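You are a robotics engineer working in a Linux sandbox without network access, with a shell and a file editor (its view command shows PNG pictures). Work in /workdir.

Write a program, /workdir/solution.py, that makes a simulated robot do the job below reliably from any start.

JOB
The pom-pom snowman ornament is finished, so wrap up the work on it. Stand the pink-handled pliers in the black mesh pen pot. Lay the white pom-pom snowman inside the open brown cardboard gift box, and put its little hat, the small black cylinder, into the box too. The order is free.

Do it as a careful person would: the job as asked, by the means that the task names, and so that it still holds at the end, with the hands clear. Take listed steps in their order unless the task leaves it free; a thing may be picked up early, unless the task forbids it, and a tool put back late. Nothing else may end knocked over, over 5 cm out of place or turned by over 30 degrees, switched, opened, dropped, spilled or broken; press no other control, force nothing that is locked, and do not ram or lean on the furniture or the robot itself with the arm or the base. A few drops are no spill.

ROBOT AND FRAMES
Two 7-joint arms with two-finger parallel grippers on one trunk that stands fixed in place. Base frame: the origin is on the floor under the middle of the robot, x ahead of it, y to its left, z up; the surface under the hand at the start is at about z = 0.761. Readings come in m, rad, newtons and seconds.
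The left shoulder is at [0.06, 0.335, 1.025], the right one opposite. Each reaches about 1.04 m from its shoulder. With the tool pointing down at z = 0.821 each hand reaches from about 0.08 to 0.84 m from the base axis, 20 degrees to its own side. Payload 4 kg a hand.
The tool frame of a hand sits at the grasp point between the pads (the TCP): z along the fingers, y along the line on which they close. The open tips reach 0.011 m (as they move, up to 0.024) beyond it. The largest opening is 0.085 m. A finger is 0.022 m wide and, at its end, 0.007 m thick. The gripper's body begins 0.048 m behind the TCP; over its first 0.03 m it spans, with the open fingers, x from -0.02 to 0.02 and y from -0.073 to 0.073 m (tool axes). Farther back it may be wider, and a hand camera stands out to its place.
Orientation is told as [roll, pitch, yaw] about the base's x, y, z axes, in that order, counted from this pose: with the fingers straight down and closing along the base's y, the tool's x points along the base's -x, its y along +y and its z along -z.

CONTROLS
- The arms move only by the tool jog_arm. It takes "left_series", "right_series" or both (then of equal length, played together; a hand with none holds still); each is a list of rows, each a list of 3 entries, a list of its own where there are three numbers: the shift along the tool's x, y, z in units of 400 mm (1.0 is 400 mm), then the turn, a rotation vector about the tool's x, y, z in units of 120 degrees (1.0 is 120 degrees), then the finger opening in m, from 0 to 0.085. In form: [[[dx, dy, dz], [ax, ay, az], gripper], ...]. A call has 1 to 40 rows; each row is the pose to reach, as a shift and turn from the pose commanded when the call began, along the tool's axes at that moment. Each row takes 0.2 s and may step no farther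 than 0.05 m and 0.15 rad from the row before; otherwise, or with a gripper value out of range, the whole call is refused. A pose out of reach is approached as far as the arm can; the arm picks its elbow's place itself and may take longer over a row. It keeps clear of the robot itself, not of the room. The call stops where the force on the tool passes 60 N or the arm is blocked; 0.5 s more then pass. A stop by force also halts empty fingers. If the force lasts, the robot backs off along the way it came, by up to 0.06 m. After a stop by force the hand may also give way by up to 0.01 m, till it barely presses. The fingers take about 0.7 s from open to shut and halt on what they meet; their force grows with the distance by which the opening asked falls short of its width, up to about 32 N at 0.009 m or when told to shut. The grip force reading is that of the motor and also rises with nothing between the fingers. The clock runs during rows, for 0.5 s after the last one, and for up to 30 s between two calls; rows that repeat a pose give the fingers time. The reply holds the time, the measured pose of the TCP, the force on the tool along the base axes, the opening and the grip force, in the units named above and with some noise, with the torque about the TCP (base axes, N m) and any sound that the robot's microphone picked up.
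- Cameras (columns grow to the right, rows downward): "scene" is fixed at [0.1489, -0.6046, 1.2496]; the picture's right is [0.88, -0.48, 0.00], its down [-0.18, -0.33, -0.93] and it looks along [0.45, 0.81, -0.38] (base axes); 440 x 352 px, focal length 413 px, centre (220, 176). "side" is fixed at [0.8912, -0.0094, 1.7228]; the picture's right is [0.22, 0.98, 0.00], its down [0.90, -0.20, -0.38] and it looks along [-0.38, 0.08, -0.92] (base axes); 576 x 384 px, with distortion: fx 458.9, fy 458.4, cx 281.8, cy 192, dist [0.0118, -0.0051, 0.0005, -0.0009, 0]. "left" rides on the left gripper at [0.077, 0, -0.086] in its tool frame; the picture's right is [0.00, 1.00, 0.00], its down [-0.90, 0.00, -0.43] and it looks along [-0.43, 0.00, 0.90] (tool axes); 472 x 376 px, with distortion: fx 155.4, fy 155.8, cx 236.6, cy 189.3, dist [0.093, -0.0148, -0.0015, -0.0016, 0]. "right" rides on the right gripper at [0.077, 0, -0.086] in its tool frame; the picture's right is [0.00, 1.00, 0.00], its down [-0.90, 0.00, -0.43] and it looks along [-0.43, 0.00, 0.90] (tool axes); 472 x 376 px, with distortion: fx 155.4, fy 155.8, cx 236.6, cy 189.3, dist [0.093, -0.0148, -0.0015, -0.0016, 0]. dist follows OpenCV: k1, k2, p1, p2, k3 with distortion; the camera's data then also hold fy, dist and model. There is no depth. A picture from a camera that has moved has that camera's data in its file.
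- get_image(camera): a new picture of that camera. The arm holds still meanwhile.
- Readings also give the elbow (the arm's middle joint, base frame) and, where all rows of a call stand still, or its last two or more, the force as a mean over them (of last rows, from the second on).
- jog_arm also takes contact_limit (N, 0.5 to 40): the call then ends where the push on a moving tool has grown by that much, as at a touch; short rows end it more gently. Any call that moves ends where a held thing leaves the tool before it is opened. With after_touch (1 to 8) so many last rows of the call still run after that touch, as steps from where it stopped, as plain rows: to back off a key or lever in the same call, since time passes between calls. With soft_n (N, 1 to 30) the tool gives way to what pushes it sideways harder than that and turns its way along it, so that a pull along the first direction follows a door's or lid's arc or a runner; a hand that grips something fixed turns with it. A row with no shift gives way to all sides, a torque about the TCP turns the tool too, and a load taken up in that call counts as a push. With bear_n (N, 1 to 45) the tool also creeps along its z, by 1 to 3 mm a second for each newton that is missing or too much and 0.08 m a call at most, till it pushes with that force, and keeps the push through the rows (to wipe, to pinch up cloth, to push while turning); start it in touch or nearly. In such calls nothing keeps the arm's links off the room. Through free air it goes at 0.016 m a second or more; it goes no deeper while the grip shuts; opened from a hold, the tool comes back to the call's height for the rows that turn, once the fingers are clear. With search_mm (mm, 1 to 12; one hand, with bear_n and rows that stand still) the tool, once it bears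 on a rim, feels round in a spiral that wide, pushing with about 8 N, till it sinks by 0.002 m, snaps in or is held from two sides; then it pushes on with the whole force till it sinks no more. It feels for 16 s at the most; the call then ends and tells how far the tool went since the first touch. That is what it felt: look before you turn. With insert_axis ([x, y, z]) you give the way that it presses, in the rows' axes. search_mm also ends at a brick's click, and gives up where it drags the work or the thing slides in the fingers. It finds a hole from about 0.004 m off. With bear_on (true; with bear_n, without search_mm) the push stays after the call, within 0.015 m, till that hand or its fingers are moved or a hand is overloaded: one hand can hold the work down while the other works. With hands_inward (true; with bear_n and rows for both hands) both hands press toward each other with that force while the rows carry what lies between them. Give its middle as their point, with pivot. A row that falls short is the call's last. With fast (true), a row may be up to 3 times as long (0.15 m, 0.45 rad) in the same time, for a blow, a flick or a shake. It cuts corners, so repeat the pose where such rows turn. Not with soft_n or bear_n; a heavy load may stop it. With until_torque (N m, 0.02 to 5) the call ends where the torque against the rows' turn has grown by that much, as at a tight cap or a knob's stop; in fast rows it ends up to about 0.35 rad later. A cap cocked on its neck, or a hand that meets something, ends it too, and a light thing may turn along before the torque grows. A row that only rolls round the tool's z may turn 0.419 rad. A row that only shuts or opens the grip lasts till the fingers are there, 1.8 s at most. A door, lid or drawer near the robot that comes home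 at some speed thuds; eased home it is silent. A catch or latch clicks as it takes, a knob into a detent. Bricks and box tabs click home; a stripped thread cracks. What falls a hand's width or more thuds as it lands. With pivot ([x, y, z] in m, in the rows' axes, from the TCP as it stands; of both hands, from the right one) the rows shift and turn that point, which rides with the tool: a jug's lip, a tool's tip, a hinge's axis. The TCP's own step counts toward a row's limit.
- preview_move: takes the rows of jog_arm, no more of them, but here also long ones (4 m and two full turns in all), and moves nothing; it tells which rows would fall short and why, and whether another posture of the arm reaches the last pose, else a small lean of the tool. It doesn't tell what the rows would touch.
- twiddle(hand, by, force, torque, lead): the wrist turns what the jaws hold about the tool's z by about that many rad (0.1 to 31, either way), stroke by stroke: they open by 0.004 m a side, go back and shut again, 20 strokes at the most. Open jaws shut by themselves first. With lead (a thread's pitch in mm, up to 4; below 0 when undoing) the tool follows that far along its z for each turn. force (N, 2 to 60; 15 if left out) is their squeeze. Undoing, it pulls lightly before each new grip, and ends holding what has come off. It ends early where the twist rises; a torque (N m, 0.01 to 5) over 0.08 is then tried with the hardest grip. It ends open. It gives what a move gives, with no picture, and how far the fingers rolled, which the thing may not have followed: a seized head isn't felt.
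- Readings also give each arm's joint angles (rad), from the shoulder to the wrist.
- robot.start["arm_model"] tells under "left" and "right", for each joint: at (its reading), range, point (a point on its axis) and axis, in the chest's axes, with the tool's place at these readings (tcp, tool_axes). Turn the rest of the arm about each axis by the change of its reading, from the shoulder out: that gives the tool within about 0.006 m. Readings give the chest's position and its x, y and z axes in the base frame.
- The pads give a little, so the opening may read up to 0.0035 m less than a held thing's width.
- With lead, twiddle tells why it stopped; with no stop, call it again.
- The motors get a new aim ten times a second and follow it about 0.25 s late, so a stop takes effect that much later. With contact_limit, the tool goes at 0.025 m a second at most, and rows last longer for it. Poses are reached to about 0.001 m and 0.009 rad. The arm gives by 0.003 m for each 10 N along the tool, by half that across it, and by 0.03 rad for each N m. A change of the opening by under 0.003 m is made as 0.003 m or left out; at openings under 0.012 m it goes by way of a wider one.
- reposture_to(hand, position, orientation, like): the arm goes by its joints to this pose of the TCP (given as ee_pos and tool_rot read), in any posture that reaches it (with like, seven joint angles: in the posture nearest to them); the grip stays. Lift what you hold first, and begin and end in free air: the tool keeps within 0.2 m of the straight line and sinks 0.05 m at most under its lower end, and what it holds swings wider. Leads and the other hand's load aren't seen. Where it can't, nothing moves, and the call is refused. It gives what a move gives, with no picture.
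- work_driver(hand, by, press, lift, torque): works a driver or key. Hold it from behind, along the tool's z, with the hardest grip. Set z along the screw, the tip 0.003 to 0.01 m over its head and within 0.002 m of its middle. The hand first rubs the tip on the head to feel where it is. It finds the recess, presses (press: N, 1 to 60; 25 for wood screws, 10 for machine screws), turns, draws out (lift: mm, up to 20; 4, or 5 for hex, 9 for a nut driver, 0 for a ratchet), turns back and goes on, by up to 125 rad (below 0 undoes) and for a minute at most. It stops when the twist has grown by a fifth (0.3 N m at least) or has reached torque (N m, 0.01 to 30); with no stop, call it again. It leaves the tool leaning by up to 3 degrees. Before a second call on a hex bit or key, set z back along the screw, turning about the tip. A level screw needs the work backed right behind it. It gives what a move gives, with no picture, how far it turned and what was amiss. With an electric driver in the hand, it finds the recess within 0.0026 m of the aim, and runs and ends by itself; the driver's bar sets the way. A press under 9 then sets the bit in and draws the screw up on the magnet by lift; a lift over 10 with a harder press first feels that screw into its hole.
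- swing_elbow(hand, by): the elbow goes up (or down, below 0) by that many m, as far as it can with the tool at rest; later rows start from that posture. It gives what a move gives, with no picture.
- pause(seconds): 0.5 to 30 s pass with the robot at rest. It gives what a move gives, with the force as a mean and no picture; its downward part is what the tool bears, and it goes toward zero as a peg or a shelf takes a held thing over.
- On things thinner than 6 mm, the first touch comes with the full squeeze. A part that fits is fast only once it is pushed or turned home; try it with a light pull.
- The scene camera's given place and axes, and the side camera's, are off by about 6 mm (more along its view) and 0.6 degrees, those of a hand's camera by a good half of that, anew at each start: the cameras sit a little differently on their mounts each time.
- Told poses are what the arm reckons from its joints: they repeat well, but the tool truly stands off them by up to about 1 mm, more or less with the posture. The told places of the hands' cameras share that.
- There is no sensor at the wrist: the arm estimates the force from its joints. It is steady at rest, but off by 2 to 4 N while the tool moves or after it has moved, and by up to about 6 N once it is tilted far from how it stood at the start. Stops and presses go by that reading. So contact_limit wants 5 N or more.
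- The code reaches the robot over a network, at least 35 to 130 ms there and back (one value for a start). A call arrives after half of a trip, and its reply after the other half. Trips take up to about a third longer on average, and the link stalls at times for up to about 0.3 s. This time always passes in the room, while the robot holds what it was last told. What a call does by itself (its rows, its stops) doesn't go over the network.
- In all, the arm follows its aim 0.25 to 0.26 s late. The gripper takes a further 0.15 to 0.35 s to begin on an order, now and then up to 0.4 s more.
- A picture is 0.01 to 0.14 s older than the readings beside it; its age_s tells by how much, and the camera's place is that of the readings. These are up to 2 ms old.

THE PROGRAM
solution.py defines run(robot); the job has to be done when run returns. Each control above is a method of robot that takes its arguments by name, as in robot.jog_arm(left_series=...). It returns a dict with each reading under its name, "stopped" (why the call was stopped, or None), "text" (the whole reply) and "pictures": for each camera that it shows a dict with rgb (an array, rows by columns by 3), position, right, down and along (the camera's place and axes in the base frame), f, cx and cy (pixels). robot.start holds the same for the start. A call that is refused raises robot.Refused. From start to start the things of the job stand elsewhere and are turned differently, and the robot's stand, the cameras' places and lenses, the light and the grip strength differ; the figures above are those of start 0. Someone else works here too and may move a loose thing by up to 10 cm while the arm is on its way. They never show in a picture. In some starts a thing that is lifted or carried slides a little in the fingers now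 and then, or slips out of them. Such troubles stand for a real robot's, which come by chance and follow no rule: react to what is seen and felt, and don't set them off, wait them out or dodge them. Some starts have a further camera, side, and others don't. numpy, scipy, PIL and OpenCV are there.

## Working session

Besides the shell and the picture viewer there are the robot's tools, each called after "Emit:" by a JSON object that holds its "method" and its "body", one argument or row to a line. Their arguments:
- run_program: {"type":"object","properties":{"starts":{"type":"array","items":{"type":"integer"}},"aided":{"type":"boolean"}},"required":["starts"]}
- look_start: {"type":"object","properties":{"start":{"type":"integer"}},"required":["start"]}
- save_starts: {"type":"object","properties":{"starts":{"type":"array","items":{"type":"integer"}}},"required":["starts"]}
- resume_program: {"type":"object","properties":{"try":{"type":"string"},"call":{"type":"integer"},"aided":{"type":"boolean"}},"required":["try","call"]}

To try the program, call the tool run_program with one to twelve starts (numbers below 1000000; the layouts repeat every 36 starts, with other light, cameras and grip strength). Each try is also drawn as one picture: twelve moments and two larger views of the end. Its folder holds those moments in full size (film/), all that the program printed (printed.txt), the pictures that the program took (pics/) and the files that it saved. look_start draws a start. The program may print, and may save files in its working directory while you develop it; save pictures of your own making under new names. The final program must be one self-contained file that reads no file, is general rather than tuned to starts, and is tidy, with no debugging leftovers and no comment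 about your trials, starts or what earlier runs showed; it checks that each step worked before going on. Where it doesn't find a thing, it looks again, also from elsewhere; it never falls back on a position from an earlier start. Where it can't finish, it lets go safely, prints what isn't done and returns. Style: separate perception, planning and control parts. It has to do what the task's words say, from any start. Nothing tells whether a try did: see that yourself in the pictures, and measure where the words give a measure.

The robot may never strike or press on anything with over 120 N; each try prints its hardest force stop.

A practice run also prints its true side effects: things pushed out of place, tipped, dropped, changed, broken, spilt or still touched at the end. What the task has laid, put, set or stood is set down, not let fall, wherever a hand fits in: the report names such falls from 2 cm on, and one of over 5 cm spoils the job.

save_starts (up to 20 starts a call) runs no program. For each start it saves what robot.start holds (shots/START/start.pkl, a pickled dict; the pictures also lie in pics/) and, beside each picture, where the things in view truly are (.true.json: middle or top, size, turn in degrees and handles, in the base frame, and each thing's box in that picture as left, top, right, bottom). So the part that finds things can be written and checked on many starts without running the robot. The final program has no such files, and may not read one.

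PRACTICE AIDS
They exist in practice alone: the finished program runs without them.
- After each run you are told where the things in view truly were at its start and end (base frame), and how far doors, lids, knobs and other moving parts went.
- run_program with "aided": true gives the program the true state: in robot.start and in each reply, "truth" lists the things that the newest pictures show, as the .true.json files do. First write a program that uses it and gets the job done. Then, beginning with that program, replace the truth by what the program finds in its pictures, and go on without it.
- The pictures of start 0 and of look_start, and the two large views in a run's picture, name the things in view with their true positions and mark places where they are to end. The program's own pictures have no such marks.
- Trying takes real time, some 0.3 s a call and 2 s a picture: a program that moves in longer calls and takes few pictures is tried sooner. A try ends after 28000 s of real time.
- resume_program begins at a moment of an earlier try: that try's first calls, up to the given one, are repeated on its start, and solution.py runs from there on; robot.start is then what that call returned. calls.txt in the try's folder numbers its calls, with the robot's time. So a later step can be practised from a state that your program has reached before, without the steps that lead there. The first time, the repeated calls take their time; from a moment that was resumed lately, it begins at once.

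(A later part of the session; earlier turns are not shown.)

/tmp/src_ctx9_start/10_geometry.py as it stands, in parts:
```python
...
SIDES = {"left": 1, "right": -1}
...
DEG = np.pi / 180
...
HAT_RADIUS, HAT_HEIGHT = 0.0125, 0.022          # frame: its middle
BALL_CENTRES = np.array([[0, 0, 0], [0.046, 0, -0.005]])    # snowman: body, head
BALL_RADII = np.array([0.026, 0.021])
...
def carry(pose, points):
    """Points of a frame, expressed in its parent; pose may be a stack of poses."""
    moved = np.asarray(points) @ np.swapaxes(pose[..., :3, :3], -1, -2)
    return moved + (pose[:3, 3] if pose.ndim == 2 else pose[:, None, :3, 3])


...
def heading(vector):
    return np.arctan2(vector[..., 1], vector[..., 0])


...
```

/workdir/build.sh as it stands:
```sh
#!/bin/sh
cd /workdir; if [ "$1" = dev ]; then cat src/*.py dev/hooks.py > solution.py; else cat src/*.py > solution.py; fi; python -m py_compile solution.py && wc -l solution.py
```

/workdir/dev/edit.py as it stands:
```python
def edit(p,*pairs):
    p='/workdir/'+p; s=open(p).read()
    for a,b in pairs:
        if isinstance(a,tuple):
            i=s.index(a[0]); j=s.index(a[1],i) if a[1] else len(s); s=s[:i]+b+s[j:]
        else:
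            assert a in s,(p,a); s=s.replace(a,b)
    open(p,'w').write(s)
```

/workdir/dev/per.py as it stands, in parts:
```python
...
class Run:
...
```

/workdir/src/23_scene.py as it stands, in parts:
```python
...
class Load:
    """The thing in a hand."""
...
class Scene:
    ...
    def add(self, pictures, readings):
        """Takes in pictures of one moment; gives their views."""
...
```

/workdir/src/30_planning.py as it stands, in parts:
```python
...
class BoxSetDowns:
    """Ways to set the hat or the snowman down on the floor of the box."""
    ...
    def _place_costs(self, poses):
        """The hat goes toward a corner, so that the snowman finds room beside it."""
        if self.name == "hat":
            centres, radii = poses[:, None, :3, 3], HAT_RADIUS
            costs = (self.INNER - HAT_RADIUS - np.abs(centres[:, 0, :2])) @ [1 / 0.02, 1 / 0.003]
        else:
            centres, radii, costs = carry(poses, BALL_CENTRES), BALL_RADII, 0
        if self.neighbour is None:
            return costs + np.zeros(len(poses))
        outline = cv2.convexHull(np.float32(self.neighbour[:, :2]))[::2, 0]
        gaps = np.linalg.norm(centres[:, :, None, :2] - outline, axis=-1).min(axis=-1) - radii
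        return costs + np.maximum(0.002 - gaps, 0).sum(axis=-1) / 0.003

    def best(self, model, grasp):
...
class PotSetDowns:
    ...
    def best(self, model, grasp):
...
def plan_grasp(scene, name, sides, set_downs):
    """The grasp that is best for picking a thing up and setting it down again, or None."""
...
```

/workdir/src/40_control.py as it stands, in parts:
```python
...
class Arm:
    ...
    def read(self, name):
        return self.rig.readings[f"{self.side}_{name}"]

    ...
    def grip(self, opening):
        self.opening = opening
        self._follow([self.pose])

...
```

View /workdir/view/a.png

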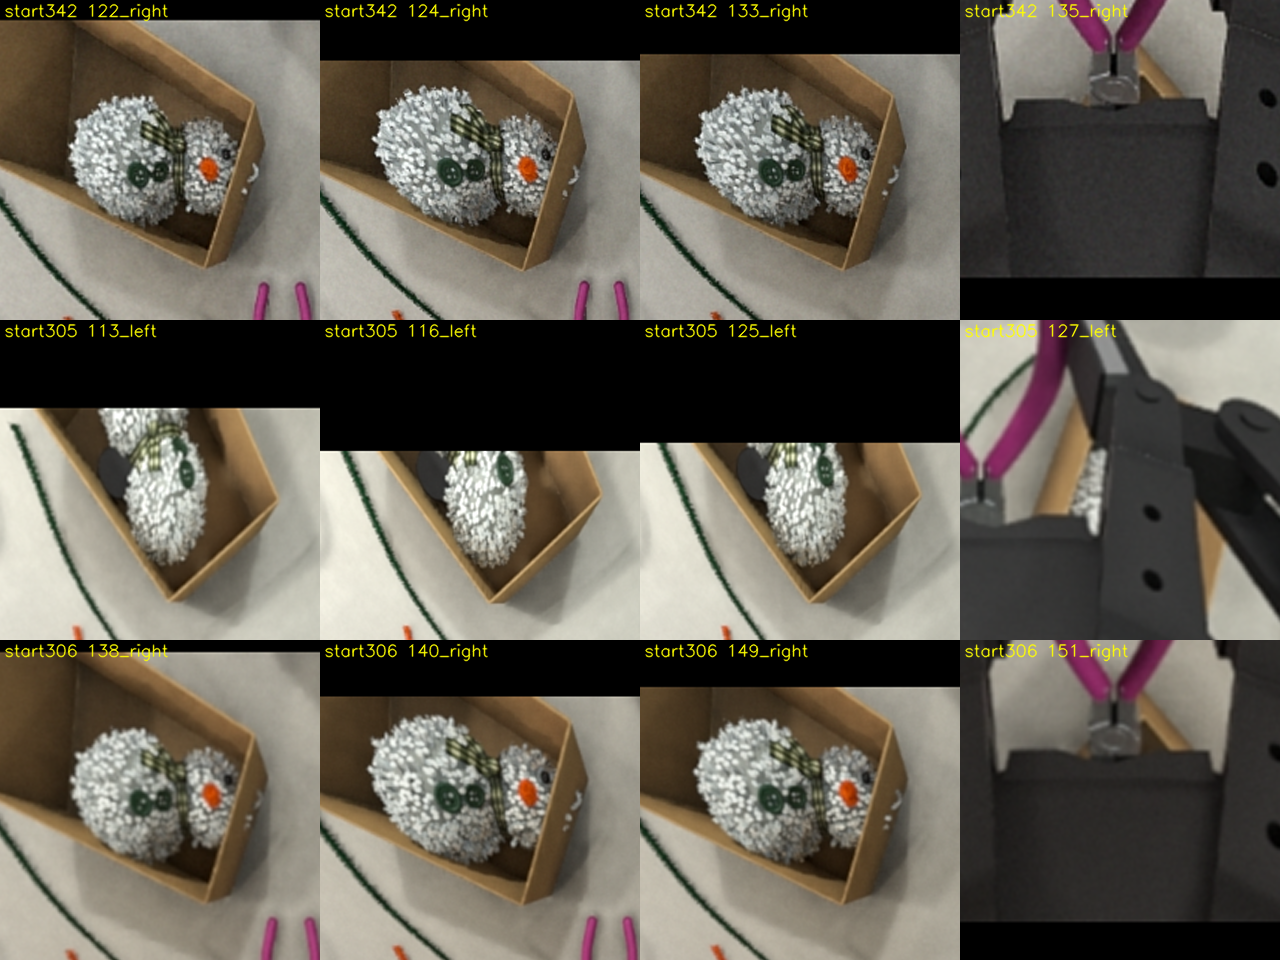

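```bash
cd /workdir && sed -n 17,80p runs/045_start342/calls.log | cut -c1-170 | grep -v "^   look" ; cat > dev/replan_box.py <<'E'
# usage: replan_box.py TRY...   re-plans the snowman's set-down from the logged state
exec(open('/workdir/dev/per.py').read())
import re
def state(name,what):
    r=Run(name,1); lines=open(f'/workdir/runs/{name}/calls.log').read().split('\n'); last=0
    for k,l in enumerate(lines):
        m=re.match(r'\s+look (\d+)',l)
        if m: last=int(m[1])
        if l.strip().startswith('plan '+what): break
    for e in r.log[1:last+1]:
        r.sc.load=e['load'] and Load(**e['load']); r.sc.add(e['pics'],e['readings'])
    r.sc.load=None; r.sc.poses=dict(r.log[last+1]['poses']); r.sc.since=dict(r.log[last+1]['since'])
    return r.sc
def outcome(sc,what,sides=SIDES):
    sd=BoxSetDowns(sc,what); g=plan_grasp(sc,what,sides,sd)
    if g is None: return 'None',None
    c,t=sd.best(sc.models[g.side],g); P=np.linalg.inv(sc.poses['box'])@t@g.in_hand; s=''
    if what=='snowman' and 'hat' in sc.poses:
        h=(np.linalg.inv(sc.poses['box'])@sc.poses['hat'])[:2,3]
        gaps=np.linalg.norm(carry(P,BALL_CENTRES)[:,:2]-h,axis=1)-BALL_RADII-HAT_RADIUS; s='hat %s gaps %s'%(h*1e3,gaps*1e3)
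    return '%s ready %.0f cost %.1f at %s yaw %.0f %s'%(g.side,g.grip.ready*1e3,c,P[:2,3]*1e3,heading(P[:3,0])/DEG,s),t@g.in_hand
if __name__=='__main__':
    for name in sys.argv[1:]: print(name,outcome(state(name,'snowman'),'snowman')[0],flush=True)
E
python dev/replan_box.py $(ls runs | grep "^045") > /tmp/r1.txt 2>&1 & python dev/replan_box.py $(ls runs | grep "^044") > /tmp/r2.txt 2>&1; wait; cat /tmp/r1.txt /tmp/r2.txt
```

```text
      search snowman 12 views ([646, -188, 787], 'tilt', 0, 'agree 0.73', '') true [0, 0, 0]
      search hat 12 views ([531, -78, 772], 'tilt', 0, 'agree 0.78', '') true [0, 0, 0]
      plan hat ('right', 48, 'tilt', 8) 2.2s
45 pick r 14  [531, -82, 949] [0, 8, -75] q [0.2, 0.6, -0.3, 1.4, 0.0, 1.2, 1.4] F [1, 1, -1] w 0.0484 0.0  
      plan hat ('right', 48, 'tilt', 8) 1.7s
49 pick r 7  [530, -81, 903] [0, 8, -120] q [0.4, 0.6, -0.1, 1.6, -0.1, 0.9, 0.6] F [2, 1, 0] w 0.0484 0.1  
51 pick r 3  [530, -81, 855] [0, 8, -120] q [0.4, 0.6, -0.1, 1.6, -0.1, 0.8, 0.6] F [1, 1, 1] w 0.0484 0.0  
52 pick r 1  [530, -82, 848] [0, 8, -120] q [0.4, 0.7, -0.1, 1.6, -0.1, 0.8, 0.6] F [0, 2, 0] w 0.0484 0.0  
55 pick r 3 G [530, -82, 794] [0, 8, -120] q [0.4, 0.7, -0.1, 1.7, -0.1, 0.6, 0.7] F [1, 0, 1] w 0.0484 0.0  
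57 pick r 1  [530, -81, 794] [0, 8, -120] q [0.4, 0.7, -0.1, 1.7, -0.1, 0.6, 0.7] F [1, 0, 1] w 0.0244 42.3  
59 pick/rise r 6  [530, -81, 914] [0, 8, -120] q [0.4, 0.6, -0.1, 1.5, -0.1, 0.9, 0.6] F [1, 1, -2] w 0.0244 41.9  
62 place r 6  [751, -135, 934] [6, 11, -114] q [0.2, 0.9, -0.1, 0.7, -0.0, 1.3, 0.9] F [0, 1, -1] w 0.0244 42.2  
65 place r 1  [749, -137, 916] [6, 12, -114] q [0.2, 0.9, -0.1, 0.8, -0.0, 1.2, 0.9] F [0, 0, -2] w 0.0244 41.8  
67 place r 5  [749, -135, 876] [6, 11, -114] q [0.2, 1.0, -0.1, 0.9, -0.0, 1.1, 0.9] F [1, 0, 0] w 0.0244 41.1  
68 place r 1  [750, -136, 876] [6, 11, -114] q [0.2, 1.0, -0.1, 0.9, -0.0, 1.1, 0.9] F [0, 2, 0] w 0.0244 42.4  
70 place r 2 G [749, -135, 840] [6, 12, -114] q [0.2, 1.0, -0.1, 0.9, -0.0, 1.0, 0.9] F [0, 0, 0] w 0.0244 42.2  
74 place r 2 G [750, -135, 801] [7, 12, -114] q [0.2, 1.1, -0.0, 1.0, -0.1, 0.9, 0.9] F [0, 3, 2] w 0.0244 42.0  
75 place/let_go r 1  [750, -136, 800] [7, 12, -114] q [0.2, 1.1, -0.0, 1.0, -0.1, 0.9, 0.9] F [0, 0, -1] w 0.0321 0.1  
78 place r 11  [750, -136, 839] [7, 12, -114] q [0.2, 1.0, -0.0, 0.9, -0.1, 1.0, 0.9] F [0, 2, -4] w 0.0321 0.0  
80 place/rise r 4  [750, -135, 910] [7, 12, -114] q [0.2, 0.9, -0.0, 0.8, -0.0, 1.2, 0.9] F [1, 0, -1] w 0.0321 0.0  
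      search hat 3 views ([757, -134, 776], 'tilt', 0, 'agree 0.89', 'stowed') true [0, 0, 0]
      plan snowman ('right', 66, 'tilt', 20) 4.2s
89 pick r 10  [626, -175, 957] [20, 0, -172] q [0.6, 0.8, 0.4, 1.0, 0.1, 1.4, -0.2] F [1, 1, -2] w 0.0659 0.1  
      plan snowman ('right', 66, 'tilt', 13) 5.0s
96 pick r 2  [629, -175, 906] [10, -8, -174] q [0.4, 0.9, 0.3, 0.9, -0.1, 1.5, -0.1] F [0, 0, 0] w 0.0659 0.0  
97 pick r 3  [629, -177, 863] [10, -8, -173] q [0.4, 1.0, 0.3, 1.0, -0.1, 1.4, -0.1] F [2, 2, 2] w 0.0659 0.0  
98 pick r 1  [629, -177, 858] [10, -8, -171] q [0.4, 1.0, 0.3, 1.0, -0.1, 1.4, -0.1] F [1, 0, 2] w 0.0659 0.1  
101 pick r 3 G [629, -178, 802] [10, -8, -171] q [0.4, 1.0, 0.3, 1.0, -0.1, 1.3, -0.1] F [2, 1, 2] w 0.0659 0.1  
104 pick r 1  [630, -177, 803] [10, -8, -171] q [0.4, 1.0, 0.3, 1.0, -0.1, 1.3, -0.1] F [2, 0, 1] w 0.0204 5.9  
106 pick/rise r 6  [629, -179, 922] [10, -8, -171] q [0.4, 0.9, 0.3, 0.9, -0.1, 1.5, -0.1] F [0, 0, -1] w 0.02 4.1  
112 place r 22  [736, -139, 952] [3, -20, 47] q [0.4, 0.9, 0.6, 0.9, -0.7, 1.3, -2.2] F [-1, 1, -3] w 0.02 4.2  
114 place r 1  [734, -140, 932] [3, -20, 47] q [0.4, 0.9, 0.6, 1.0, -0.8, 1.2, -2.2] F [0, 1, 0] w 0.02 3.7  
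116 place r 5  [736, -140, 895] [3, -20, 47] q [0.4, 0.9, 0.5, 1.0, -0.8, 1.1, -2.1] F [0, 1, 0] w 0.02 3.9  
118 place r 1  [736, -141, 893] [3, -21, 46] q [0.4, 0.9, 0.5, 1.1, -0.8, 1.1, -2.1] F [0, 0, 0] w 0.02 4.1  
120 place r 2 G [736, -140, 858] [2, -20, 46] q [0.4, 1.0, 0.6, 1.1, -0.8, 1.1, -2.1] F [0, 1, 0] w 0.02 3.9  
123 place r 3 G [736, -142, 822] [3, -20, 47] q [0.4, 1.0, 0.5, 1.1, -0.8, 1.0, -2.0] F [0, 0, 2] w 0.02 4.3 stopped in row 3 (right hand): the force on the tool changed 
124 place/let_go r 1  [736, -141, 820] [3, -20, 47] q [0.4, 1.0, 0.5, 1.1, -0.8, 1.0, -2.0] F [0, 1, 0] w 0.058 0.1  
127 place r 11  [736, -141, 860] [3, -20, 47] q [0.4, 1.0, 0.5, 1.1, -0.8, 1.1, -2.1] F [0, 1, -3] w 0.058 0.1  
129 place/rise r 3  [735, -142, 905] [3, -20, 47] q [0.4, 0.9, 0.6, 1.0, -0.8, 1.2, -2.1] F [0, 1, -1] w 0.058 0.2  
      search snowman 3 views ([724, -131, 791], 'tilt', 0, 'agree 0.67', 'stowed') true [0, 0, 0]
      plan pliers None 10.8s
      plan pliers ('left', 40, 'tilt', 7) 0.9s
045_start302 right ready 66 cost 9.1 at [-0.6  9.9] yaw -40 hat [ 10.1 -27.1] gaps [ 0.1 -7.6]
045_start310 right ready 66 cost 2.1 at [-15.9  -0.4] yaw -20 hat [18.4 24.8] gaps [4.1 7.1]
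045_start311 left ready 66 cost 3.3 at [ 0.3 11.2] yaw -40 hat [ -7.6 -24.4] gaps [-2.1  9.1]
045_start321 right ready 66 cost 2.8 at [-1.6 11.2] yaw -40 hat [-13.6 -25. ] gaps [-0.4 12.6]
045_start322 right ready 66 cost 4.0 at [-12.4  -0.3] yaw -20 hat [13.7 25.7] gaps [-1.6  9.9]
045_start332 right ready 66 cost 4.9 at [ -1.1 -11.2] yaw 140 hat [13.5 21.9] gaps [-2.3 14.7]
045_start336 right ready 66 cost 2.9 at [14.1  0. ] yaw 160 hat [-14.4 -22.8] gaps [-2.   7.8]
045_start337 left ready 66 cost 4.3 at [  1.  -10.8] yaw 40 hat [-11.1  26.4] gaps [ 0.6 12.7]
045_start338 right ready 66 cost 2.1 at [8.5 7.1] yaw -150 hat [ 24.6 -28.7] gaps [ 0.7 21.4]
045_start342 right ready 66 cost 9.5 at [-2.8 -6.9] yaw 30 hat [-16.2 -21.8] gaps [-18.4  29.4]
045_start372 right ready 66 cost 2.9 at [14.1 -0. ] yaw 160 hat [-14.4 -22.8] gaps [-2.   7.7]
045_start374 right ready 66 cost 2.5 at [-11.1  -1.4] yaw -20 hat [16.9 24.4] gaps [-0.4  8.5]
044_start292 right ready 66 cost 3.4 at [-1.7 11.9] yaw -140 hat [ 13.9 -25.2] gaps [ 1.8 15.6]
044_start296 right ready 66 cost 5.0 at [8.2 0.2] yaw 160 hat [-14.9 -19.6] gaps [-8.1  6.1]
044_start297 right ready 66 cost 7.0 at [-17.4  -5.6] yaw 30 hat [ 12.2 -24.1] gaps [-3.6  8.2]
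044_start298 right ready 66 cost 4.8 at [12.3 -7.9] yaw 150 hat [-13.9 -24.7] gaps [-7.4  6.1]
044_start299 right ready 66 cost 2.2 at [-8.2 -0.2] yaw -20 hat [23.2 22.9] gaps [0.4 5.9]
044_start300 right ready 66 cost 2.9 at [ 1.1 11.2] yaw -40 hat [-13.3 -24. ] gaps [-0.5 14.8]
044_start301 left ready 66 cost 8.9 at [-0.7 10.9] yaw -40 hat [ 13.3 -21.9] gaps [ -2.9 -12.2]
044_start302 right ready 66 cost 4.6 at [-9.5  4.9] yaw -30 hat [24.1 24.7] gaps [0.5 6.9]
044_start303 right ready 66 cost 6.6 at [-17.4  -5.6] yaw 30 hat [ 12.6 -24.6] gaps [-2.9  8.7]
044_start304 right ready 66 cost 7.0 at [8.3 1.2] yaw 160 hat [ 12.7 -24.8] gaps [-12.2  28.9]
044_start305 right ready 66 cost 3.1 at [-14.4   2.5] yaw -20 hat [20.  23.5] gaps [1.7 2.2]
044_start306 right ready 66 cost 9.0 at [-1.2 11.4] yaw -140 hat [15.6 23.2] gaps [-18.1  30.4]
```

```bash
cd /workdir && python - <<'E'
import sys; sys.path.insert(0,'/workdir/dev')
from edit import edit
edit('src/30_planning.py',
('''        return costs + np.maximum(0.002 - gaps, 0).sum(axis=-1) / 0.003
''','''        overlaps = np.maximum(0.002 - gaps, 0)
        return costs + (overlaps / 0.003 + (overlaps / 0.008) ** 3).sum(axis=-1)
'''))
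E
python dev/replan_box.py $(ls runs | grep "^045") > /tmp/r1.txt 2>&1 & python dev/replan_box.py $(ls runs | grep "^044") > /tmp/r2.txt 2>&1; wait; cat /tmp/r1.txt /tmp/r2.txt
```

```text
045_start302 right ready 66 cost 10.7 at [-0.6  9.9] yaw -40 hat [ 10.1 -27.1] gaps [ 0.1 -7.6]
045_start310 right ready 66 cost 2.1 at [-15.9  -0.4] yaw -20 hat [18.4 24.8] gaps [4.1 7.1]
045_start311 left ready 66 cost 3.4 at [ 0.3 11.2] yaw -40 hat [ -7.6 -24.4] gaps [-2.1  9.1]
045_start321 right ready 66 cost 2.8 at [-1.6 11.2] yaw -40 hat [-13.6 -25. ] gaps [-0.4 12.6]
045_start322 right ready 66 cost 4.1 at [-12.4  -0.3] yaw -20 hat [13.7 25.7] gaps [-1.6  9.9]
045_start332 right ready 66 cost 5.0 at [ -1.1 -11.2] yaw 140 hat [13.5 21.9] gaps [-2.3 14.7]
045_start336 right ready 66 cost 2.9 at [14.1  0. ] yaw 160 hat [-14.4 -22.8] gaps [-2.   7.8]
045_start337 left ready 66 cost 4.3 at [  1.  -10.8] yaw 40 hat [-11.1  26.4] gaps [ 0.6 12.7]
045_start338 right ready 66 cost 2.1 at [8.5 7.1] yaw -150 hat [ 24.6 -28.7] gaps [ 0.7 21.4]
045_start342 right ready 66 cost 16.9 at [-3.6 12.5] yaw -140 hat [-16.2 -21.8] gaps [ -2.  -11.6]
045_start372 right ready 66 cost 3.0 at [14.1 -0. ] yaw 160 hat [-14.4 -22.8] gaps [-2.   7.7]
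045_start374 right ready 66 cost 2.5 at [-11.1  -1.4] yaw -20 hat [16.9 24.4] gaps [-0.4  8.5]
044_start292 right ready 66 cost 3.4 at [-1.7 11.9] yaw -140 hat [ 13.9 -25.2] gaps [ 1.8 15.6]
044_start296 right ready 66 cost 5.7 at [-1.6 11.2] yaw -40 hat [-14.9 -19.6] gaps [-4.9 13.2]
044_start297 right ready 66 cost 7.3 at [-17.4  -5.6] yaw 30 hat [ 12.2 -24.1] gaps [-3.6  8.2]
044_start298 right ready 66 cost 5.3 at [14.  -5.7] yaw 150 hat [-13.9 -24.7] gaps [-4.8  8.4]
044_start299 right ready 66 cost 2.2 at [-8.2 -0.2] yaw -20 hat [23.2 22.9] gaps [0.4 5.9]
044_start300 right ready 66 cost 2.9 at [ 1.1 11.2] yaw -40 hat [-13.3 -24. ] gaps [-0.5 14.8]
044_start301 left ready 66 cost 11.4 at [-3.7  9.5] yaw -30 hat [ 13.3 -21.9] gaps [ -2.9 -10. ]
044_start302 right ready 66 cost 4.6 at [-9.5  4.9] yaw -30 hat [24.1 24.7] gaps [0.5 6.9]
044_start303 right ready 66 cost 6.8 at [-17.4  -5.6] yaw 30 hat [ 12.6 -24.6] gaps [-2.9  8.7]
044_start304 right ready 66 cost 10.2 at [ 2.  11.5] yaw -40 hat [ 12.7 -24.8] gaps [-0.7 -7.9]
044_start305 right ready 66 cost 3.1 at [-14.4   2.5] yaw -20 hat [20.  23.5] gaps [1.7 2.2]
044_start306 right ready 66 cost 15.9 at [  2.7 -12.8] yaw 40 hat [15.6 23.2] gaps [ -0.4 -10.8]
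```

```bash
cd /workdir && ./build.sh dev && awk 'length>120' src/*.py
```

```text
2054 solution.py
```

Emit:
{"method": "run_program", "body": {
  "starts": [378,414,340,373,368,334,307,308,309,312,313,314]
}}

```text
start 378: the program ran to its end; ended at 231 s after 140 calls; force stops 0; side effects: none; picture: runs/046_start378/film.png
truly, at the start (base frame, m): cutting pliers middle [0.775, 0.248, 0.766], turned -140.0 degrees; pen pot middle [0.998, -0.049, 0.81], turned 96.0 degrees; pom-pom snowman middle [0.642, -0.186, 0.784]; gift box top [0.732, -0.147, 0.766], turned 154.0 degrees; toy hat crown middle [0.53, -0.079, 0.772], turned -112.0 degrees; gift box middle [0.732, -0.147, 0.797], turned 154.0 degrees; glue gun middle [0.6, -0.258, 0.81], turned 3.0 degrees; glue gun trigger middle [0.585, -0.258, 0.791], turned to -0.0 degrees (shut 0.0, open 16.0); wire stand middle [0.635, -0.256, 0.767], turned to -0.0 degrees (shut 0.0, open 100.0); drip tile middle [0.678, -0.265, 0.763], turned -87.0 degrees
truly, at the end (base frame, m): cutting pliers middle [1.019, -0.05, 0.842], turned -157.0 degrees; pen pot middle [0.998, -0.049, 0.81], turned 96.0 degrees; pom-pom snowman middle [0.724, -0.157, 0.793]; gift box top [0.733, -0.146, 0.766], turned 154.0 degrees; toy hat crown middle [0.759, -0.128, 0.777], turned 130.0 degrees; gift box middle [0.734, -0.146, 0.797], turned 154.0 degrees
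truly, parts that move: glue gun trigger turns from 0 (shut) to 16 (open) degrees: -0 at the start, -0 to -0 on the way, -0 at the end; wire stand turns from 0 (shut) to 100 (open) degrees: -0 at the start, -0 to -0 on the way, -0 at the end; pliers handle turns from 0 (shut) to 38 (open) degrees: 0 at the start, 0 to 0 on the way, 0 at the end; grey second winding arch turns from 0 (shut) to 120 (open) degrees: 0 at the start, 0 to 0 on the way, 0 at the end; heat switch slides from 0 (shut) to 5 (open) mm: -0 at the start, -0 to -0 on the way, -0 at the end; grey first winding arch turns from 0 (shut) to 120 (open) degrees: -0 at the start, -0 to -0 on the way, -0 at the end; brown second winding arch turns from 0 (shut) to 120 (open) degrees: -0 at the start, -0 to -0 on the way, -0 at the end; brown first winding arch turns from 0 (shut) to 120 (open) degrees: 0 at the start, 0 to 0 on the way, 0 at the end
Setback with the pliers: the pliers had to be moved to a better place first.
Done: the hat into the box.
Done: the snowman into the box.
Done: the pliers into the pot.
t 231 looks 44 cpu 58 mem 239

start 414: the program ran to its end; ended at 240 s after 152 calls; force stops 0; side effects: none; picture: runs/046_start414/film.png
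truly, at the start (base frame, m): cutting pliers middle [0.775, 0.247, 0.766], turned -140.0 degrees; pen pot middle [0.998, -0.049, 0.81], turned 96.0 degrees; pom-pom snowman middle [0.642, -0.186, 0.784]; gift box top [0.732, -0.147, 0.766], turned 154.0 degrees; toy hat crown middle [0.53, -0.079, 0.772], turned -112.0 degrees; gift box middle [0.732, -0.147, 0.797], turned 154.0 degrees; glue gun middle [0.6, -0.258, 0.81], turned 3.0 degrees; glue gun trigger middle [0.585, -0.259, 0.791], turned to -0.0 degrees (shut 0.0, open 16.0); wire stand middle [0.635, -0.256, 0.767], turned to -0.0 degrees (shut 0.0, open 100.0); drip tile middle [0.678, -0.265, 0.763], turned -87.0 degrees
truly, at the end (base frame, m): cutting pliers middle [1.017, -0.053, 0.842], turned -176.0 degrees; pen pot middle [0.998, -0.049, 0.81], turned 96.0 degrees; pom-pom snowman middle [0.744, -0.155, 0.795]; gift box top [0.731, -0.145, 0.767], turned 154.0 degrees; toy hat crown middle [0.753, -0.125, 0.777], turned 18.0 degrees; gift box middle [0.732, -0.146, 0.797], turned 154.0 degrees
truly, parts that move: glue gun trigger turns from 0 (shut) to 16 (open) degrees: -0 at the start, -0 to -0 on the way, -0 at the end; wire stand turns from 0 (shut) to 100 (open) degrees: -0 at the start, -0 to -0 on the way, -0 at the end; pliers handle turns from 0 (shut) to 38 (open) degrees: 0 at the start, 0 to 0 on the way, -0 at the end; grey second winding arch turns from 0 (shut) to 120 (open) degrees: 0 at the start, 0 to 0 on the way, 0 at the end; heat switch slides from 0 (shut) to 5 (open) mm: -0 at the start, -0 to -0 on the way, -0 at the end; grey first winding arch turns from 0 (shut) to 120 (open) degrees: -0 at the start, -0 to -0 on the way, -0 at the end; brown second winding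 arch turns from 0 (shut) to 120 (open) degrees: -0 at the start, -0 to -0 on the way, -0 at the end; brown first winding arch turns from 0 (shut) to 120 (open) degrees: 0 at the start, 0 to 0 on the way, 0 at the end
Setback with the hat: the cameras show the hat out of place.
Setback with the pliers: the pliers had to be moved to a better place first.
Done: the hat into the box.
Done: the snowman into the box.
Done: the pliers into the pot.
t 240 looks 49 cpu 66 mem 248

start 340: the program ran to its end; ended at 166 s after 109 calls; force stops 0; side effects: none; picture: runs/046_start340/film.png
truly, at the start (base frame, m): cutting pliers middle [0.699, -0.002, 0.766], turned -90.0 degrees; pen pot middle [0.924, -0.027, 0.81], turned 35.0 degrees; pom-pom snowman middle [0.571, -0.115, 0.784]; gift box top [0.709, -0.263, 0.765], turned 119.0 degrees; toy hat crown middle [0.361, -0.074, 0.772], turned -119.0 degrees; gift box middle [0.709, -0.263, 0.796], turned 119.0 degrees; glue gun middle [0.529, -0.187, 0.81], turned 3.0 degrees; glue gun trigger middle [0.514, -0.188, 0.791], turned to -0.0 degrees (shut 0.0, open 16.0); drip tile middle [0.607, -0.195, 0.763], turned -87.0 degrees; pliers handle middle [0.677, -0.004, 0.766], turned to -0.0 degrees (shut 0.0, open 38.0); checked ribbon middle [0.71, 0.205, 0.766], its own corners [[0.722, 0.23, 0.763], [0.651, 0.191, 0.761], [0.651, 0.191, 0.77], [0.722, 0.23, 0.772]], 36% lying open; ribbon spool middle [0.717, 0.202, 0.767], turned -69.0 degrees
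truly, at the end (base frame, m): cutting pliers middle [0.938, -0.04, 0.84], turned 175.0 degrees; pen pot middle [0.924, -0.027, 0.81], turned 35.0 degrees; pom-pom snowman middle [0.713, -0.276, 0.789]; gift box top [0.709, -0.263, 0.765], turned 119.0 degrees; toy hat crown middle [0.719, -0.241, 0.776], turned 171.0 degrees; gift box middle [0.709, -0.263, 0.796], turned 119.0 degrees
truly, parts that move: glue gun trigger turns from 0 (shut) to 16 (open) degrees: -0 at the start, -0 to -0 on the way, -0 at the end; pliers handle turns from 0 (shut) to 38 (open) degrees: -0 at the start, -0 to -0 on the way, 0 at the end; heat switch slides from 0 (shut) to 5 (open) mm: -0 at the start, -0 to -0 on the way, -0 at the end; wire stand turns from 0 (shut) to 100 (open) degrees: -0 at the start, -0 to -0 on the way, -0 at the end; grey second winding arch turns from 0 (shut) to 120 (open) degrees: 0 at the start, 0 to 0 on the way, 0 at the end; grey first winding arch turns from 0 (shut) to 120 (open) degrees: -0 at the start, -0 to -0 on the way, -0 at the end; brown first winding arch turns from 0 (shut) to 120 (open) degrees: 0 at the start, 0 to 0 on the way, 0 at the end
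Done: the hat into the box.
Done: the snowman into the box.
Done: the pliers into the pot.
t 166 looks 36 cpu 42 mem 224

start 373: the program ran to its end; ended at 162 s after 108 calls; force stops 0; side effects: none; picture: runs/046_start373/film.png
truly, at the start (base frame, m): cutting pliers middle [0.399, 0.563, 0.766], turned 127.0 degrees; pen pot middle [0.668, 0.77, 0.81], turned -87.0 degrees; pom-pom snowman middle [0.535, 0.372, 0.784]; gift box top [0.607, 0.467, 0.765], turned -4.0 degrees; toy hat crown middle [0.464, 0.458, 0.772], turned 93.0 degrees; gift box middle [0.607, 0.467, 0.796], turned -4.0 degrees; glue gun trigger middle [0.547, 0.281, 0.791], turned to -0.0 degrees (shut 0.0, open 16.0); glue gun middle [0.556, 0.292, 0.81], turned 48.0 degrees; pliers handle middle [0.415, 0.578, 0.766], turned to -0.0 degrees (shut 0.0, open 38.0)
truly, at the end (base frame, m): cutting pliers middle [0.689, 0.776, 0.842], turned -120.0 degrees; pen pot middle [0.668, 0.77, 0.81], turned -87.0 degrees; pom-pom snowman middle [0.6, 0.461, 0.793]; gift box top [0.607, 0.465, 0.765], turned -4.0 degrees; toy hat crown middle [0.624, 0.487, 0.776], turned 1.0 degrees; gift box middle [0.607, 0.465, 0.796], turned -4.0 degrees
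truly, parts that move: glue gun trigger turns from 0 (shut) to 16 (open) degrees: -0 at the start, -0 to -0 on the way, -0 at the end; pliers handle turns from 0 (shut) to 38 (open) degrees: -0 at the start, -0 to -0 on the way, 0 at the end; grey second winding arch turns from 0 (shut) to 120 (open) degrees: 0 at the start, 0 to 0 on the way, 0 at the end; grey first winding arch turns from 0 (shut) to 120 (open) degrees: -0 at the start, -0 to -0 on the way, -0 at the end; wire stand turns from 0 (shut) to 100 (open) degrees: -0 at the start, -0 to -0 on the way, -0 at the end; heat switch slides from 0 (shut) to 5 (open) mm: -0 at the start, -0 to -0 on the way, -0 at the end; brown first winding arch turns from 0 (shut) to 120 (open) degrees: 0 at the start, 0 to 0 on the way, 0 at the end; brown second winding arch turns from 0 (shut) to 120 (open) degrees: -0 at the start, -0 to -0 on the way, -0 at the end
Done: the hat into the box.
Done: the snowman into the box.
Done: the pliers into the pot.
t 162 looks 36 cpu 46 mem 229

start 368: the program ran to its end; ended at 193 s after 135 calls; force stops 0; side effects: none; picture: runs/046_start368/film.png
truly, at the start (base frame, m): cutting pliers middle [0.551, 0.026, 0.766], turned 173.0 degrees; pen pot middle [0.82, 0.181, 0.81], turned -53.0 degrees; pom-pom snowman middle [0.685, -0.178, 0.784]; gift box top [0.74, -0.06, 0.765], turned 0.0 degrees; toy hat crown middle [0.529, -0.115, 0.772], turned 150.0 degrees; gift box middle [0.74, -0.06, 0.796], turned 0.0 degrees; checked ribbon middle [0.557, 0.147, 0.766], its own corners [[0.548, 0.173, 0.763], [0.525, 0.095, 0.761], [0.526, 0.095, 0.77], [0.548, 0.173, 0.772]], 36% lying open; ribbon spool middle [0.564, 0.15, 0.767], turned -24.0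 degrees; pliers handle middle [0.552, 0.048, 0.766], turned to -0.0 degrees (shut 0.0, open 38.0); grey second winding arch middle [0.613, 0.237, 0.769], turned to 0.0 degrees (shut 0.0, open 120.0); pipe cleaner middle [0.629, 0.155, 0.763]; pom-pom maker middle [0.619, 0.25, 0.771], turned -15.0 degrees; grey first winding arch middle [0.624, 0.262, 0.769], turned to -0.0 degrees (shut 0.0, open 120.0); brown second winding arch middle [0.626, 0.293, 0.769], turned to -0.0 degrees (shut 0.0, open 120.0); pom-pom maker middle [0.642, 0.297, 0.771], turned -70.0 degrees; pipe cleaner middle [0.676, 0.05, 0.763]
truly, at the end (base frame, m): cutting pliers middle [0.849, 0.252, 0.843], turned 167.0 degrees; pen pot middle [0.833, 0.265, 0.81], turned -52.0 degrees; pom-pom snowman middle [0.733, -0.063, 0.792]; gift box top [0.74, -0.06, 0.765], turned 0.0 degrees; toy hat crown middle [0.755, -0.033, 0.776], turned 62.0 degrees; gift box middle [0.74, -0.06, 0.796], turned 0.0 degrees
truly, parts that move: pliers handle turns from 0 (shut) to 38 (open) degrees: -0 at the start, -0 to 0.6 on the way, 0.6 at the end; grey second winding arch turns from 0 (shut) to 120 (open) degrees: 0 at the start, 0 to 0 on the way, 0 at the end; grey first winding arch turns from 0 (shut) to 120 (open) degrees: -0 at the start, -0 to -0 on the way, -0 at the end; brown second winding arch turns from 0 (shut) to 120 (open) degrees: -0 at the start, -0 to -0 on the way, -0 at the end; brown first winding arch turns from 0 (shut) to 120 (open) degrees: 0 at the start, 0 to 0 on the way, 0 at the end; wire stand turns from 0 (shut) to 100 (open) degrees: -0 at the start, -0 to -0 on the way, -0 at the end; heat switch slides from 0 (shut) to 5 (open) mm: -0 at the start, -0 to -0 on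 the way, -0 at the end; glue gun trigger turns from 0 (shut) to 16 (open) degrees: -0 at the start, -0 to -0 on the way, -0 at the end
Setback with the pliers: the left hand did not get through (stopped in row 4 (left hand): the held thing left the tool; the commanded pose is now the measured one).
Done: the hat into the box.
Done: the snowman into the box.
Done: the pliers into the pot.
t 193 looks 44 cpu 49 mem 233

start 334: the program ran to its end; ended at 168 s after 117 calls; force stops 0; side effects: none; picture: runs/046_start334/film.png
truly, at the start (base frame, m): cutting pliers middle [0.674, 0.15, 0.766], turned -66.0 degrees; pen pot middle [0.995, 0.014, 0.81], turned -38.0 degrees; pom-pom snowman middle [0.642, -0.115, 0.784]; gift box top [0.746, -0.069, 0.765], turned -69.0 degrees; toy hat crown middle [0.566, 0.079, 0.772], turned -132.0 degrees; gift box middle [0.746, -0.069, 0.796], turned -69.0 degrees; glue gun middle [0.6, -0.187, 0.81], turned 3.0 degrees; glue gun trigger middle [0.585, -0.188, 0.791], turned to -0.0 degrees (shut 0.0, open 16.0); pliers handle middle [0.655, 0.14, 0.766], turned to 0.0 degrees (shut 0.0, open 38.0)
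truly, at the end (base frame, m): cutting pliers middle [1.008, -0.002, 0.842], turned 166.0 degrees; pen pot middle [0.995, 0.014, 0.81], turned -38.0 degrees; pom-pom snowman middle [0.75, -0.077, 0.79]; gift box top [0.746, -0.069, 0.765], turned -69.0 degrees; toy hat crown middle [0.764, -0.05, 0.776], turned 166.0 degrees; gift box middle [0.746, -0.069, 0.796], turned -69.0 degrees
truly, parts that move: glue gun trigger turns from 0 (shut) to 16 (open) degrees: -0 at the start, -0 to -0 on the way, -0 at the end; pliers handle turns from 0 (shut) to 38 (open) degrees: 0 at the start, 0 to 0 on the way, -0 at the end; grey second winding arch turns from 0 (shut) to 120 (open) degrees: 0 at the start, 0 to 0 on the way, 0 at the end; wire stand turns from 0 (shut) to 100 (open) degrees: -0 at the start, -0 to -0 on the way, -0 at the end; grey first winding arch turns from 0 (shut) to 120 (open) degrees: -0 at the start, -0 to -0 on the way, -0 at the end; brown second winding arch turns from 0 (shut) to 120 (open) degrees: -0 at the start, -0 to -0 on the way, -0 at the end; brown first winding arch turns from 0 (shut) to 120 (open) degrees: 0 at the start, 0 to 0 on the way, 0 at the end
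Done: the hat into the box.
Done: the snowman into the box.
Done: the pliers into the pot.
t 168 looks 38 cpu 42 mem 222

start 307: the program ran to its end; ended at 193 s after 131 calls; force stops 0; side effects: none; picture: runs/046_start307/film.png
truly, at the start (base frame, m): cutting pliers middle [0.663, 0.279, 0.766], turned -127.0 degrees; pen pot middle [0.935, 0.121, 0.81], turned -140.0 degrees; pom-pom snowman middle [0.606, -0.08, 0.784]; gift box top [0.707, -0.056, 0.765], turned 127.0 degrees; toy hat crown middle [0.439, 0.049, 0.772], turned 3.0 degrees; gift box middle [0.707, -0.056, 0.796], turned 127.0 degrees; glue gun middle [0.564, -0.152, 0.81], turned 3.0 degrees; glue gun trigger middle [0.55, -0.152, 0.791], turned to -0.0 degrees (shut 0.0, open 16.0); drip tile middle [0.643, -0.159, 0.763], turned -87.0 degrees; pliers handle middle [0.645, 0.291, 0.766], turned to 0.0 degrees (shut 0.0, open 38.0)
truly, at the end (base frame, m): cutting pliers middle [0.95, 0.108, 0.842], turned 156.0 degrees; pen pot middle [0.935, 0.121, 0.81], turned -140.0 degrees; pom-pom snowman middle [0.698, -0.048, 0.789]; toy hat crown middle [0.736, -0.051, 0.776], turned -33.0 degrees; gift box middle [0.707, -0.056, 0.796], turned 127.0 degrees
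truly, parts that move: glue gun trigger turns from 0 (shut) to 16 (open) degrees: -0 at the start, -0 to -0 on the way, -0 at the end; pliers handle turns from 0 (shut) to 38 (open) degrees: 0 at the start, 0 to 0 on the way, -0 at the end; grey second winding arch turns from 0 (shut) to 120 (open) degrees: 0 at the start, 0 to 0 on the way, 0 at the end; grey first winding arch turns from 0 (shut) to 120 (open) degrees: -0 at the start, -0 to -0 on the way, -0 at the end; heat switch slides from 0 (shut) to 5 (open) mm: -0 at the start, -0 to -0 on the way, -0 at the end; wire stand turns from 0 (shut) to 100 (open) degrees: -0 at the start, -0 to -0 on the way, -0 at the end; brown second winding arch turns from 0 (shut) to 120 (open) degrees: -0 at the start, -0 to -0 on the way, -0 at the end; brown first winding arch turns from 0 (shut) to 120 (open) degrees: 0 at the start, 0 to 0 on the way, 0 at the end
Setback with the hat: the right hand did not get through (stopped in row 7 (right hand): the held thing left the tool; the commanded pose is now the measured one).
Done: the hat into the box.
Done: the snowman into the box.
Done: the pliers into the pot.
t 193 looks 43 cpu 49 mem 240

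start 308: the program ran to its end; ended at 175 s after 115 calls; force stops 0; side effects: none; picture: runs/046_start308/film.png
truly, at the start (base frame, m): cutting pliers middle [0.555, 0.102, 0.766], turned -35.0 degrees; pen pot middle [0.89, -0.021, 0.81], turned -122.0 degrees; pom-pom snowman middle [0.536, -0.151, 0.784]; gift box top [0.658, -0.106, 0.765], turned -45.0 degrees; toy hat crown middle [0.591, -0.032, 0.774], turned -7.0 degrees; gift box middle [0.658, -0.106, 0.796], turned -45.0 degrees; glue gun middle [0.494, -0.223, 0.81], turned 3.0 degrees; glue gun trigger middle [0.479, -0.223, 0.791], turned to -0.0 degrees (shut 0.0, open 16.0); pliers handle middle [0.544, 0.083, 0.766], turned to -0.0 degrees (shut 0.0, open 38.0)
truly, at the end (base frame, m): cutting pliers middle [0.91, -0.023, 0.842], turned -160.0 degrees; pen pot middle [0.89, -0.021, 0.81], turned -122.0 degrees; pom-pom snowman middle [0.645, -0.099, 0.794]; gift box top [0.657, -0.107, 0.765], turned -46.0 degrees; toy hat crown middle [0.669, -0.081, 0.776], turned 79.0 degrees; gift box middle [0.657, -0.107, 0.796], turned -46.0 degrees
truly, parts that move: glue gun trigger turns from 0 (shut) to 16 (open) degrees: -0 at the start, -0 to -0 on the way, -0 at the end; pliers handle turns from 0 (shut) to 38 (open) degrees: -0 at the start, -0 to -0 on the way, -0 at the end; grey second winding arch turns from 0 (shut) to 120 (open) degrees: 0 at the start, 0 to 0 on the way, 0 at the end; grey first winding arch turns from 0 (shut) to 120 (open) degrees: -0 at the start, -0 to -0 on the way, -0 at the end; brown second winding arch turns from 0 (shut) to 120 (open) degrees: -0 at the start, -0 to -0 on the way, -0 at the end; wire stand turns from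 0 (shut) to 100 (open) degrees: -0 at the start, -0 to -0 on the way, -0 at the end; heat switch slides from 0 (shut) to 5 (open) mm: -0 at the start, -0 to -0 on the way, -0 at the end; brown first winding arch turns from 0 (shut) to 120 (open) degrees: 0 at the start, 0 to 0 on the way, 0 at the end
Done: the hat into the box.
Done: the snowman into the box.
Done: the pliers into the pot.
t 175 looks 38 cpu 47 mem 221

start 309: the program ran to its end; ended at 158 s after 109 calls; force stops 0; side effects: none; picture: runs/046_start309/film.png
truly, at the start (base frame, m): cutting pliers middle [0.448, 0.572, 0.766], turned -12.0 degrees; pen pot middle [0.708, 0.763, 0.81], turned -12.0 degrees; pom-pom snowman middle [0.535, 0.372, 0.784]; gift box top [0.734, 0.336, 0.765], turned -59.0 degrees; toy hat crown middle [0.45, 0.352, 0.772], turned -150.0 degrees; gift box middle [0.734, 0.336, 0.796], turned -59.0 degrees; pliers handle middle [0.445, 0.551, 0.766], turned to -0.0 degrees (shut 0.0, open 38.0); pipe cleaner middle [0.526, 0.6, 0.763]; checked ribbon middle [0.407, 0.697, 0.766], its own corners [[0.398, 0.723, 0.763], [0.375, 0.645, 0.761], [0.376, 0.645, 0.77], [0.398, 0.723, 0.772]], 36% lying open; glue gun middle [0.556, 0.292, 0.81], turned 48.0 degrees; ribbon spool middle [0.414, 0.7, 0.767], turned -24.0 degrees
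truly, at the end (base frame, m): cutting pliers middle [0.729, 0.765, 0.842], turned -148.0 degrees; pen pot middle [0.708, 0.763, 0.81], turned -12.0 degrees; pom-pom snowman middle [0.732, 0.334, 0.789]; toy hat crown middle [0.761, 0.335, 0.776], turned -139.0 degrees; gift box middle [0.734, 0.336, 0.796], turned -59.0 degrees
truly, parts that move: pliers handle turns from 0 (shut) to 38 (open) degrees: -0 at the start, -0 to -0 on the way, 0 at the end; grey second winding arch turns from 0 (shut) to 120 (open) degrees: 0 at the start, 0 to 0 on the way, 0 at the end; heat switch slides from 0 (shut) to 5 (open) mm: -0 at the start, -0 to -0 on the way, -0 at the end; wire stand turns from 0 (shut) to 100 (open) degrees: -0 at the start, -0 to -0 on the way, -0 at the end; glue gun trigger turns from 0 (shut) to 16 (open) degrees: -0 at the start, -0 to -0 on the way, -0 at the end; grey first winding arch turns from 0 (shut) to 120 (open) degrees: -0 at the start, -0 to -0 on the way, -0 at the end; brown second winding arch turns from 0 (shut) to 120 (open) degrees: -0 at the start, -0 to -0 on the way, -0 at the end; brown first winding arch turns from 0 (shut) to 120 (open) degrees: 0 at the start, 0 to 0 on the way, 0 at the end
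Done: the hat into the box.
Done: the snowman into the box.
Done: the pliers into the pot.
t 158 looks 36 cpu 36 mem 236

start 312: the program ran to its end; ended at 183 s after 118 calls; force stops 0; side effects: none; picture: runs/046_start312/film.png
truly, at the start (base frame, m): cutting pliers middle [0.464, -0.049, 0.766], turned -52.0 degrees; pen pot middle [0.749, 0.217, 0.81], turned 129.0 degrees; pom-pom snowman middle [0.585, -0.178, 0.784]; gift box top [0.64, -0.06, 0.765], turned 0.0 degrees; toy hat crown middle [0.363, 0.105, 0.772], turned -22.0 degrees; gift box middle [0.64, -0.06, 0.796], turned 0.0 degrees; glue gun middle [0.606, -0.258, 0.81], turned 48.0 degrees; glue gun trigger middle [0.597, -0.269, 0.791], turned to -0.0 degrees (shut 0.0, open 16.0); wire stand middle [0.63, -0.232, 0.767], turned to -0.0 degrees (shut 0.0, open 100.0); pliers handle middle [0.447, -0.063, 0.766], turned to -0.0 degrees (shut 0.0, open 38.0); drip tile middle [0.667, -0.208, 0.763], turned -42.0 degrees; ribbon spool middle [0.464, 0.15, 0.767], turned -24.0 degrees; checked ribbon middle [0.457, 0.147, 0.766], its own corners [[0.448, 0.173, 0.763], [0.425, 0.095, 0.761], [0.426, 0.095, 0.77], [0.448, 0.173, 0.772]], 36% lying open; grey second winding arch middle [0.513, 0.237, 0.769], turned to 0.0 degrees (shut 0.0, open 120.0); pom-pom maker middle [0.519, 0.25, 0.771], turned -15.0 degrees; grey first winding arch middle [0.524, 0.262, 0.769], turned to -0.0 degrees (shut 0.0, open 120.0)
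truly, at the end (base frame, m): cutting pliers middle [0.769, 0.219, 0.842], turned -143.0 degrees; pen pot middle [0.749, 0.217, 0.81], turned 129.0 degrees; pom-pom snowman middle [0.648, -0.054, 0.792]; gift box top [0.64, -0.06, 0.765], turned 0.0 degrees; toy hat crown middle [0.649, -0.087, 0.776], turned 42.0 degrees; gift box middle [0.64, -0.06, 0.796], turned 0.0 degrees
truly, parts that move: glue gun trigger turns from 0 (shut) to 16 (open) degrees: -0 at the start, -0 to -0 on the way, -0 at the end; wire stand turns from 0 (shut) to 100 (open) degrees: -0 at the start, -0 to -0 on the way, -0 at the end; pliers handle turns from 0 (shut) to 38 (open) degrees: -0 at the start, -0 to -0 on the way, 0 at the end; grey second winding arch turns from 0 (shut) to 120 (open) degrees: 0 at the start, 0 to 0 on the way, 0 at the end; grey first winding arch turns from 0 (shut) to 120 (open) degrees: -0 at the start, -0 to -0 on the way, -0 at the end; brown second winding arch turns from 0 (shut) to 120 (open) degrees: -0 at the start, -0 to -0 on the way, -0 at the end; brown first winding arch turns from 0 (shut) to 120 (open) degrees: 0 at the start, 0 to 0 on the way, 0 at the end; heat switch slides from 0 (shut) to 5 (open) mm: -0 at the start, -0 to -0 on the way, -0 at the end
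Done: the hat into the box.
Done: the snowman into the box.
Done: the pliers into the pot.
t 183 looks 38 cpu 46 mem 227

start 313: the program ran to its end; ended at 177 s after 116 calls; force stops 0; side effects: none; picture: runs/046_start313/film.png
truly, at the start (base frame, m): cutting pliers middle [0.558, -0.048, 0.766], turned 50.0 degrees; pen pot middle [0.994, 0.01, 0.81], turned -95.0 degrees; pom-pom snowman middle [0.642, -0.186, 0.784]; gift box top [0.691, -0.072, 0.768], turned 143.0 degrees; toy hat crown middle [0.624, 0.072, 0.772], turned 106.0 degrees; gift box middle [0.69, -0.071, 0.799], turned 143.0 degrees
truly, at the end (base frame, m): cutting pliers middle [1.009, -0.005, 0.842], turned 167.0 degrees; pen pot middle [0.994, 0.01, 0.81], turned -95.0 degrees; pom-pom snowman middle [0.689, -0.072, 0.792]; toy hat crown middle [0.714, -0.061, 0.78], turned 68.0 degrees; gift box middle [0.69, -0.071, 0.799], turned 143.0 degrees
truly, parts that move: pliers handle turns from 0 (shut) to 38 (open) degrees: -0 at the start, -0 to -0 on the way, 0 at the end; grey second winding arch turns from 0 (shut) to 120 (open) degrees: 0 at the start, 0 to 0 on the way, 0 at the end; glue gun trigger turns from 0 (shut) to 16 (open) degrees: -0 at the start, -0 to -0 on the way, -0 at the end; wire stand turns from 0 (shut) to 100 (open) degrees: -0 at the start, -0 to -0 on the way, -0 at the end; grey first winding arch turns from 0 (shut) to 120 (open) degrees: -0 at the start, -0 to -0 on the way, -0 at the end; heat switch slides from 0 (shut) to 5 (open) mm: -0 at the start, -0 to -0 on the way, -0 at the end; brown first winding arch turns from 0 (shut) to 120 (open) degrees: 0 at the start, 0 to 0 on the way, 0 at the end; brown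 second winding arch turns from 0 (shut) to 120 (open) degrees: -0 at the start, -0 to -0 on the way, -0 at the end
Done: the hat into the box.
Done: the snowman into the box.
Done: the pliers into the pot.
t 177 looks 38 cpu 45 mem 222

start 314: the program ran to its end; ended at 169 s after 116 calls; force stops 0; side effects: none; picture: runs/046_start314/film.png
truly, at the start (base frame, m): cutting pliers middle [0.53, -0.031, 0.766], turned -62.0 degrees; pen pot middle [0.856, 0.147, 0.81], turned -169.0 degrees; pom-pom snowman middle [0.685, -0.178, 0.784]; gift box top [0.74, -0.06, 0.765], turned 0.0 degrees; toy hat crown middle [0.642, -0.078, 0.775], turned -152.0 degrees; gift box middle [0.74, -0.06, 0.796], turned 0.0 degrees; glue gun middle [0.706, -0.258, 0.81], turned 48.0 degrees; glue gun trigger middle [0.696, -0.269, 0.791], turned to -0.0 degrees (shut 0.0, open 16.0); pliers handle middle [0.512, -0.043, 0.766], turned to -0.0 degrees (shut 0.0, open 38.0)
truly, at the end (base frame, m): cutting pliers middle [0.873, 0.135, 0.843], turned 176.0 degrees; pen pot middle [0.856, 0.147, 0.81], turned -169.0 degrees; pom-pom snowman middle [0.745, -0.088, 0.79]; gift box top [0.757, -0.085, 0.765], turned 1.0 degrees; toy hat crown middle [0.771, -0.058, 0.776], turned -83.0 degrees; gift box middle [0.757, -0.085, 0.796], turned 1.0 degrees
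truly, parts that move: glue gun trigger turns from 0 (shut) to 16 (open) degrees: -0 at the start, -0 to -0 on the way, -0 at the end; pliers handle turns from 0 (shut) to 38 (open) degrees: -0 at the start, -0 to -0 on the way, 0 at the end; grey second winding arch turns from 0 (shut) to 120 (open) degrees: 0 at the start, 0 to 0 on the way, 0 at the end; grey first winding arch turns from 0 (shut) to 120 (open) degrees: -0 at the start, -0 to -0 on the way, -0 at the end; brown second winding arch turns from 0 (shut) to 120 (open) degrees: -0 at the start, -0 to -0 on the way, -0 at the end; brown first winding arch turns from 0 (shut) to 120 (open) degrees: 0 at the start, 0 to 0 on the way, 0 at the end; wire stand turns from 0 (shut) to 100 (open) degrees: -0 at the start, -0 to -0 on the way, -0 at the end; heat switch slides from 0 (shut) to 5 (open) mm: -0 at the start, -0 to -0 on the way, -0 at the end
Done: the hat into the box.
Done: the snowman into the box.
Done: the pliers into the pot.
t 169 looks 38 cpu 41 mem 226
```

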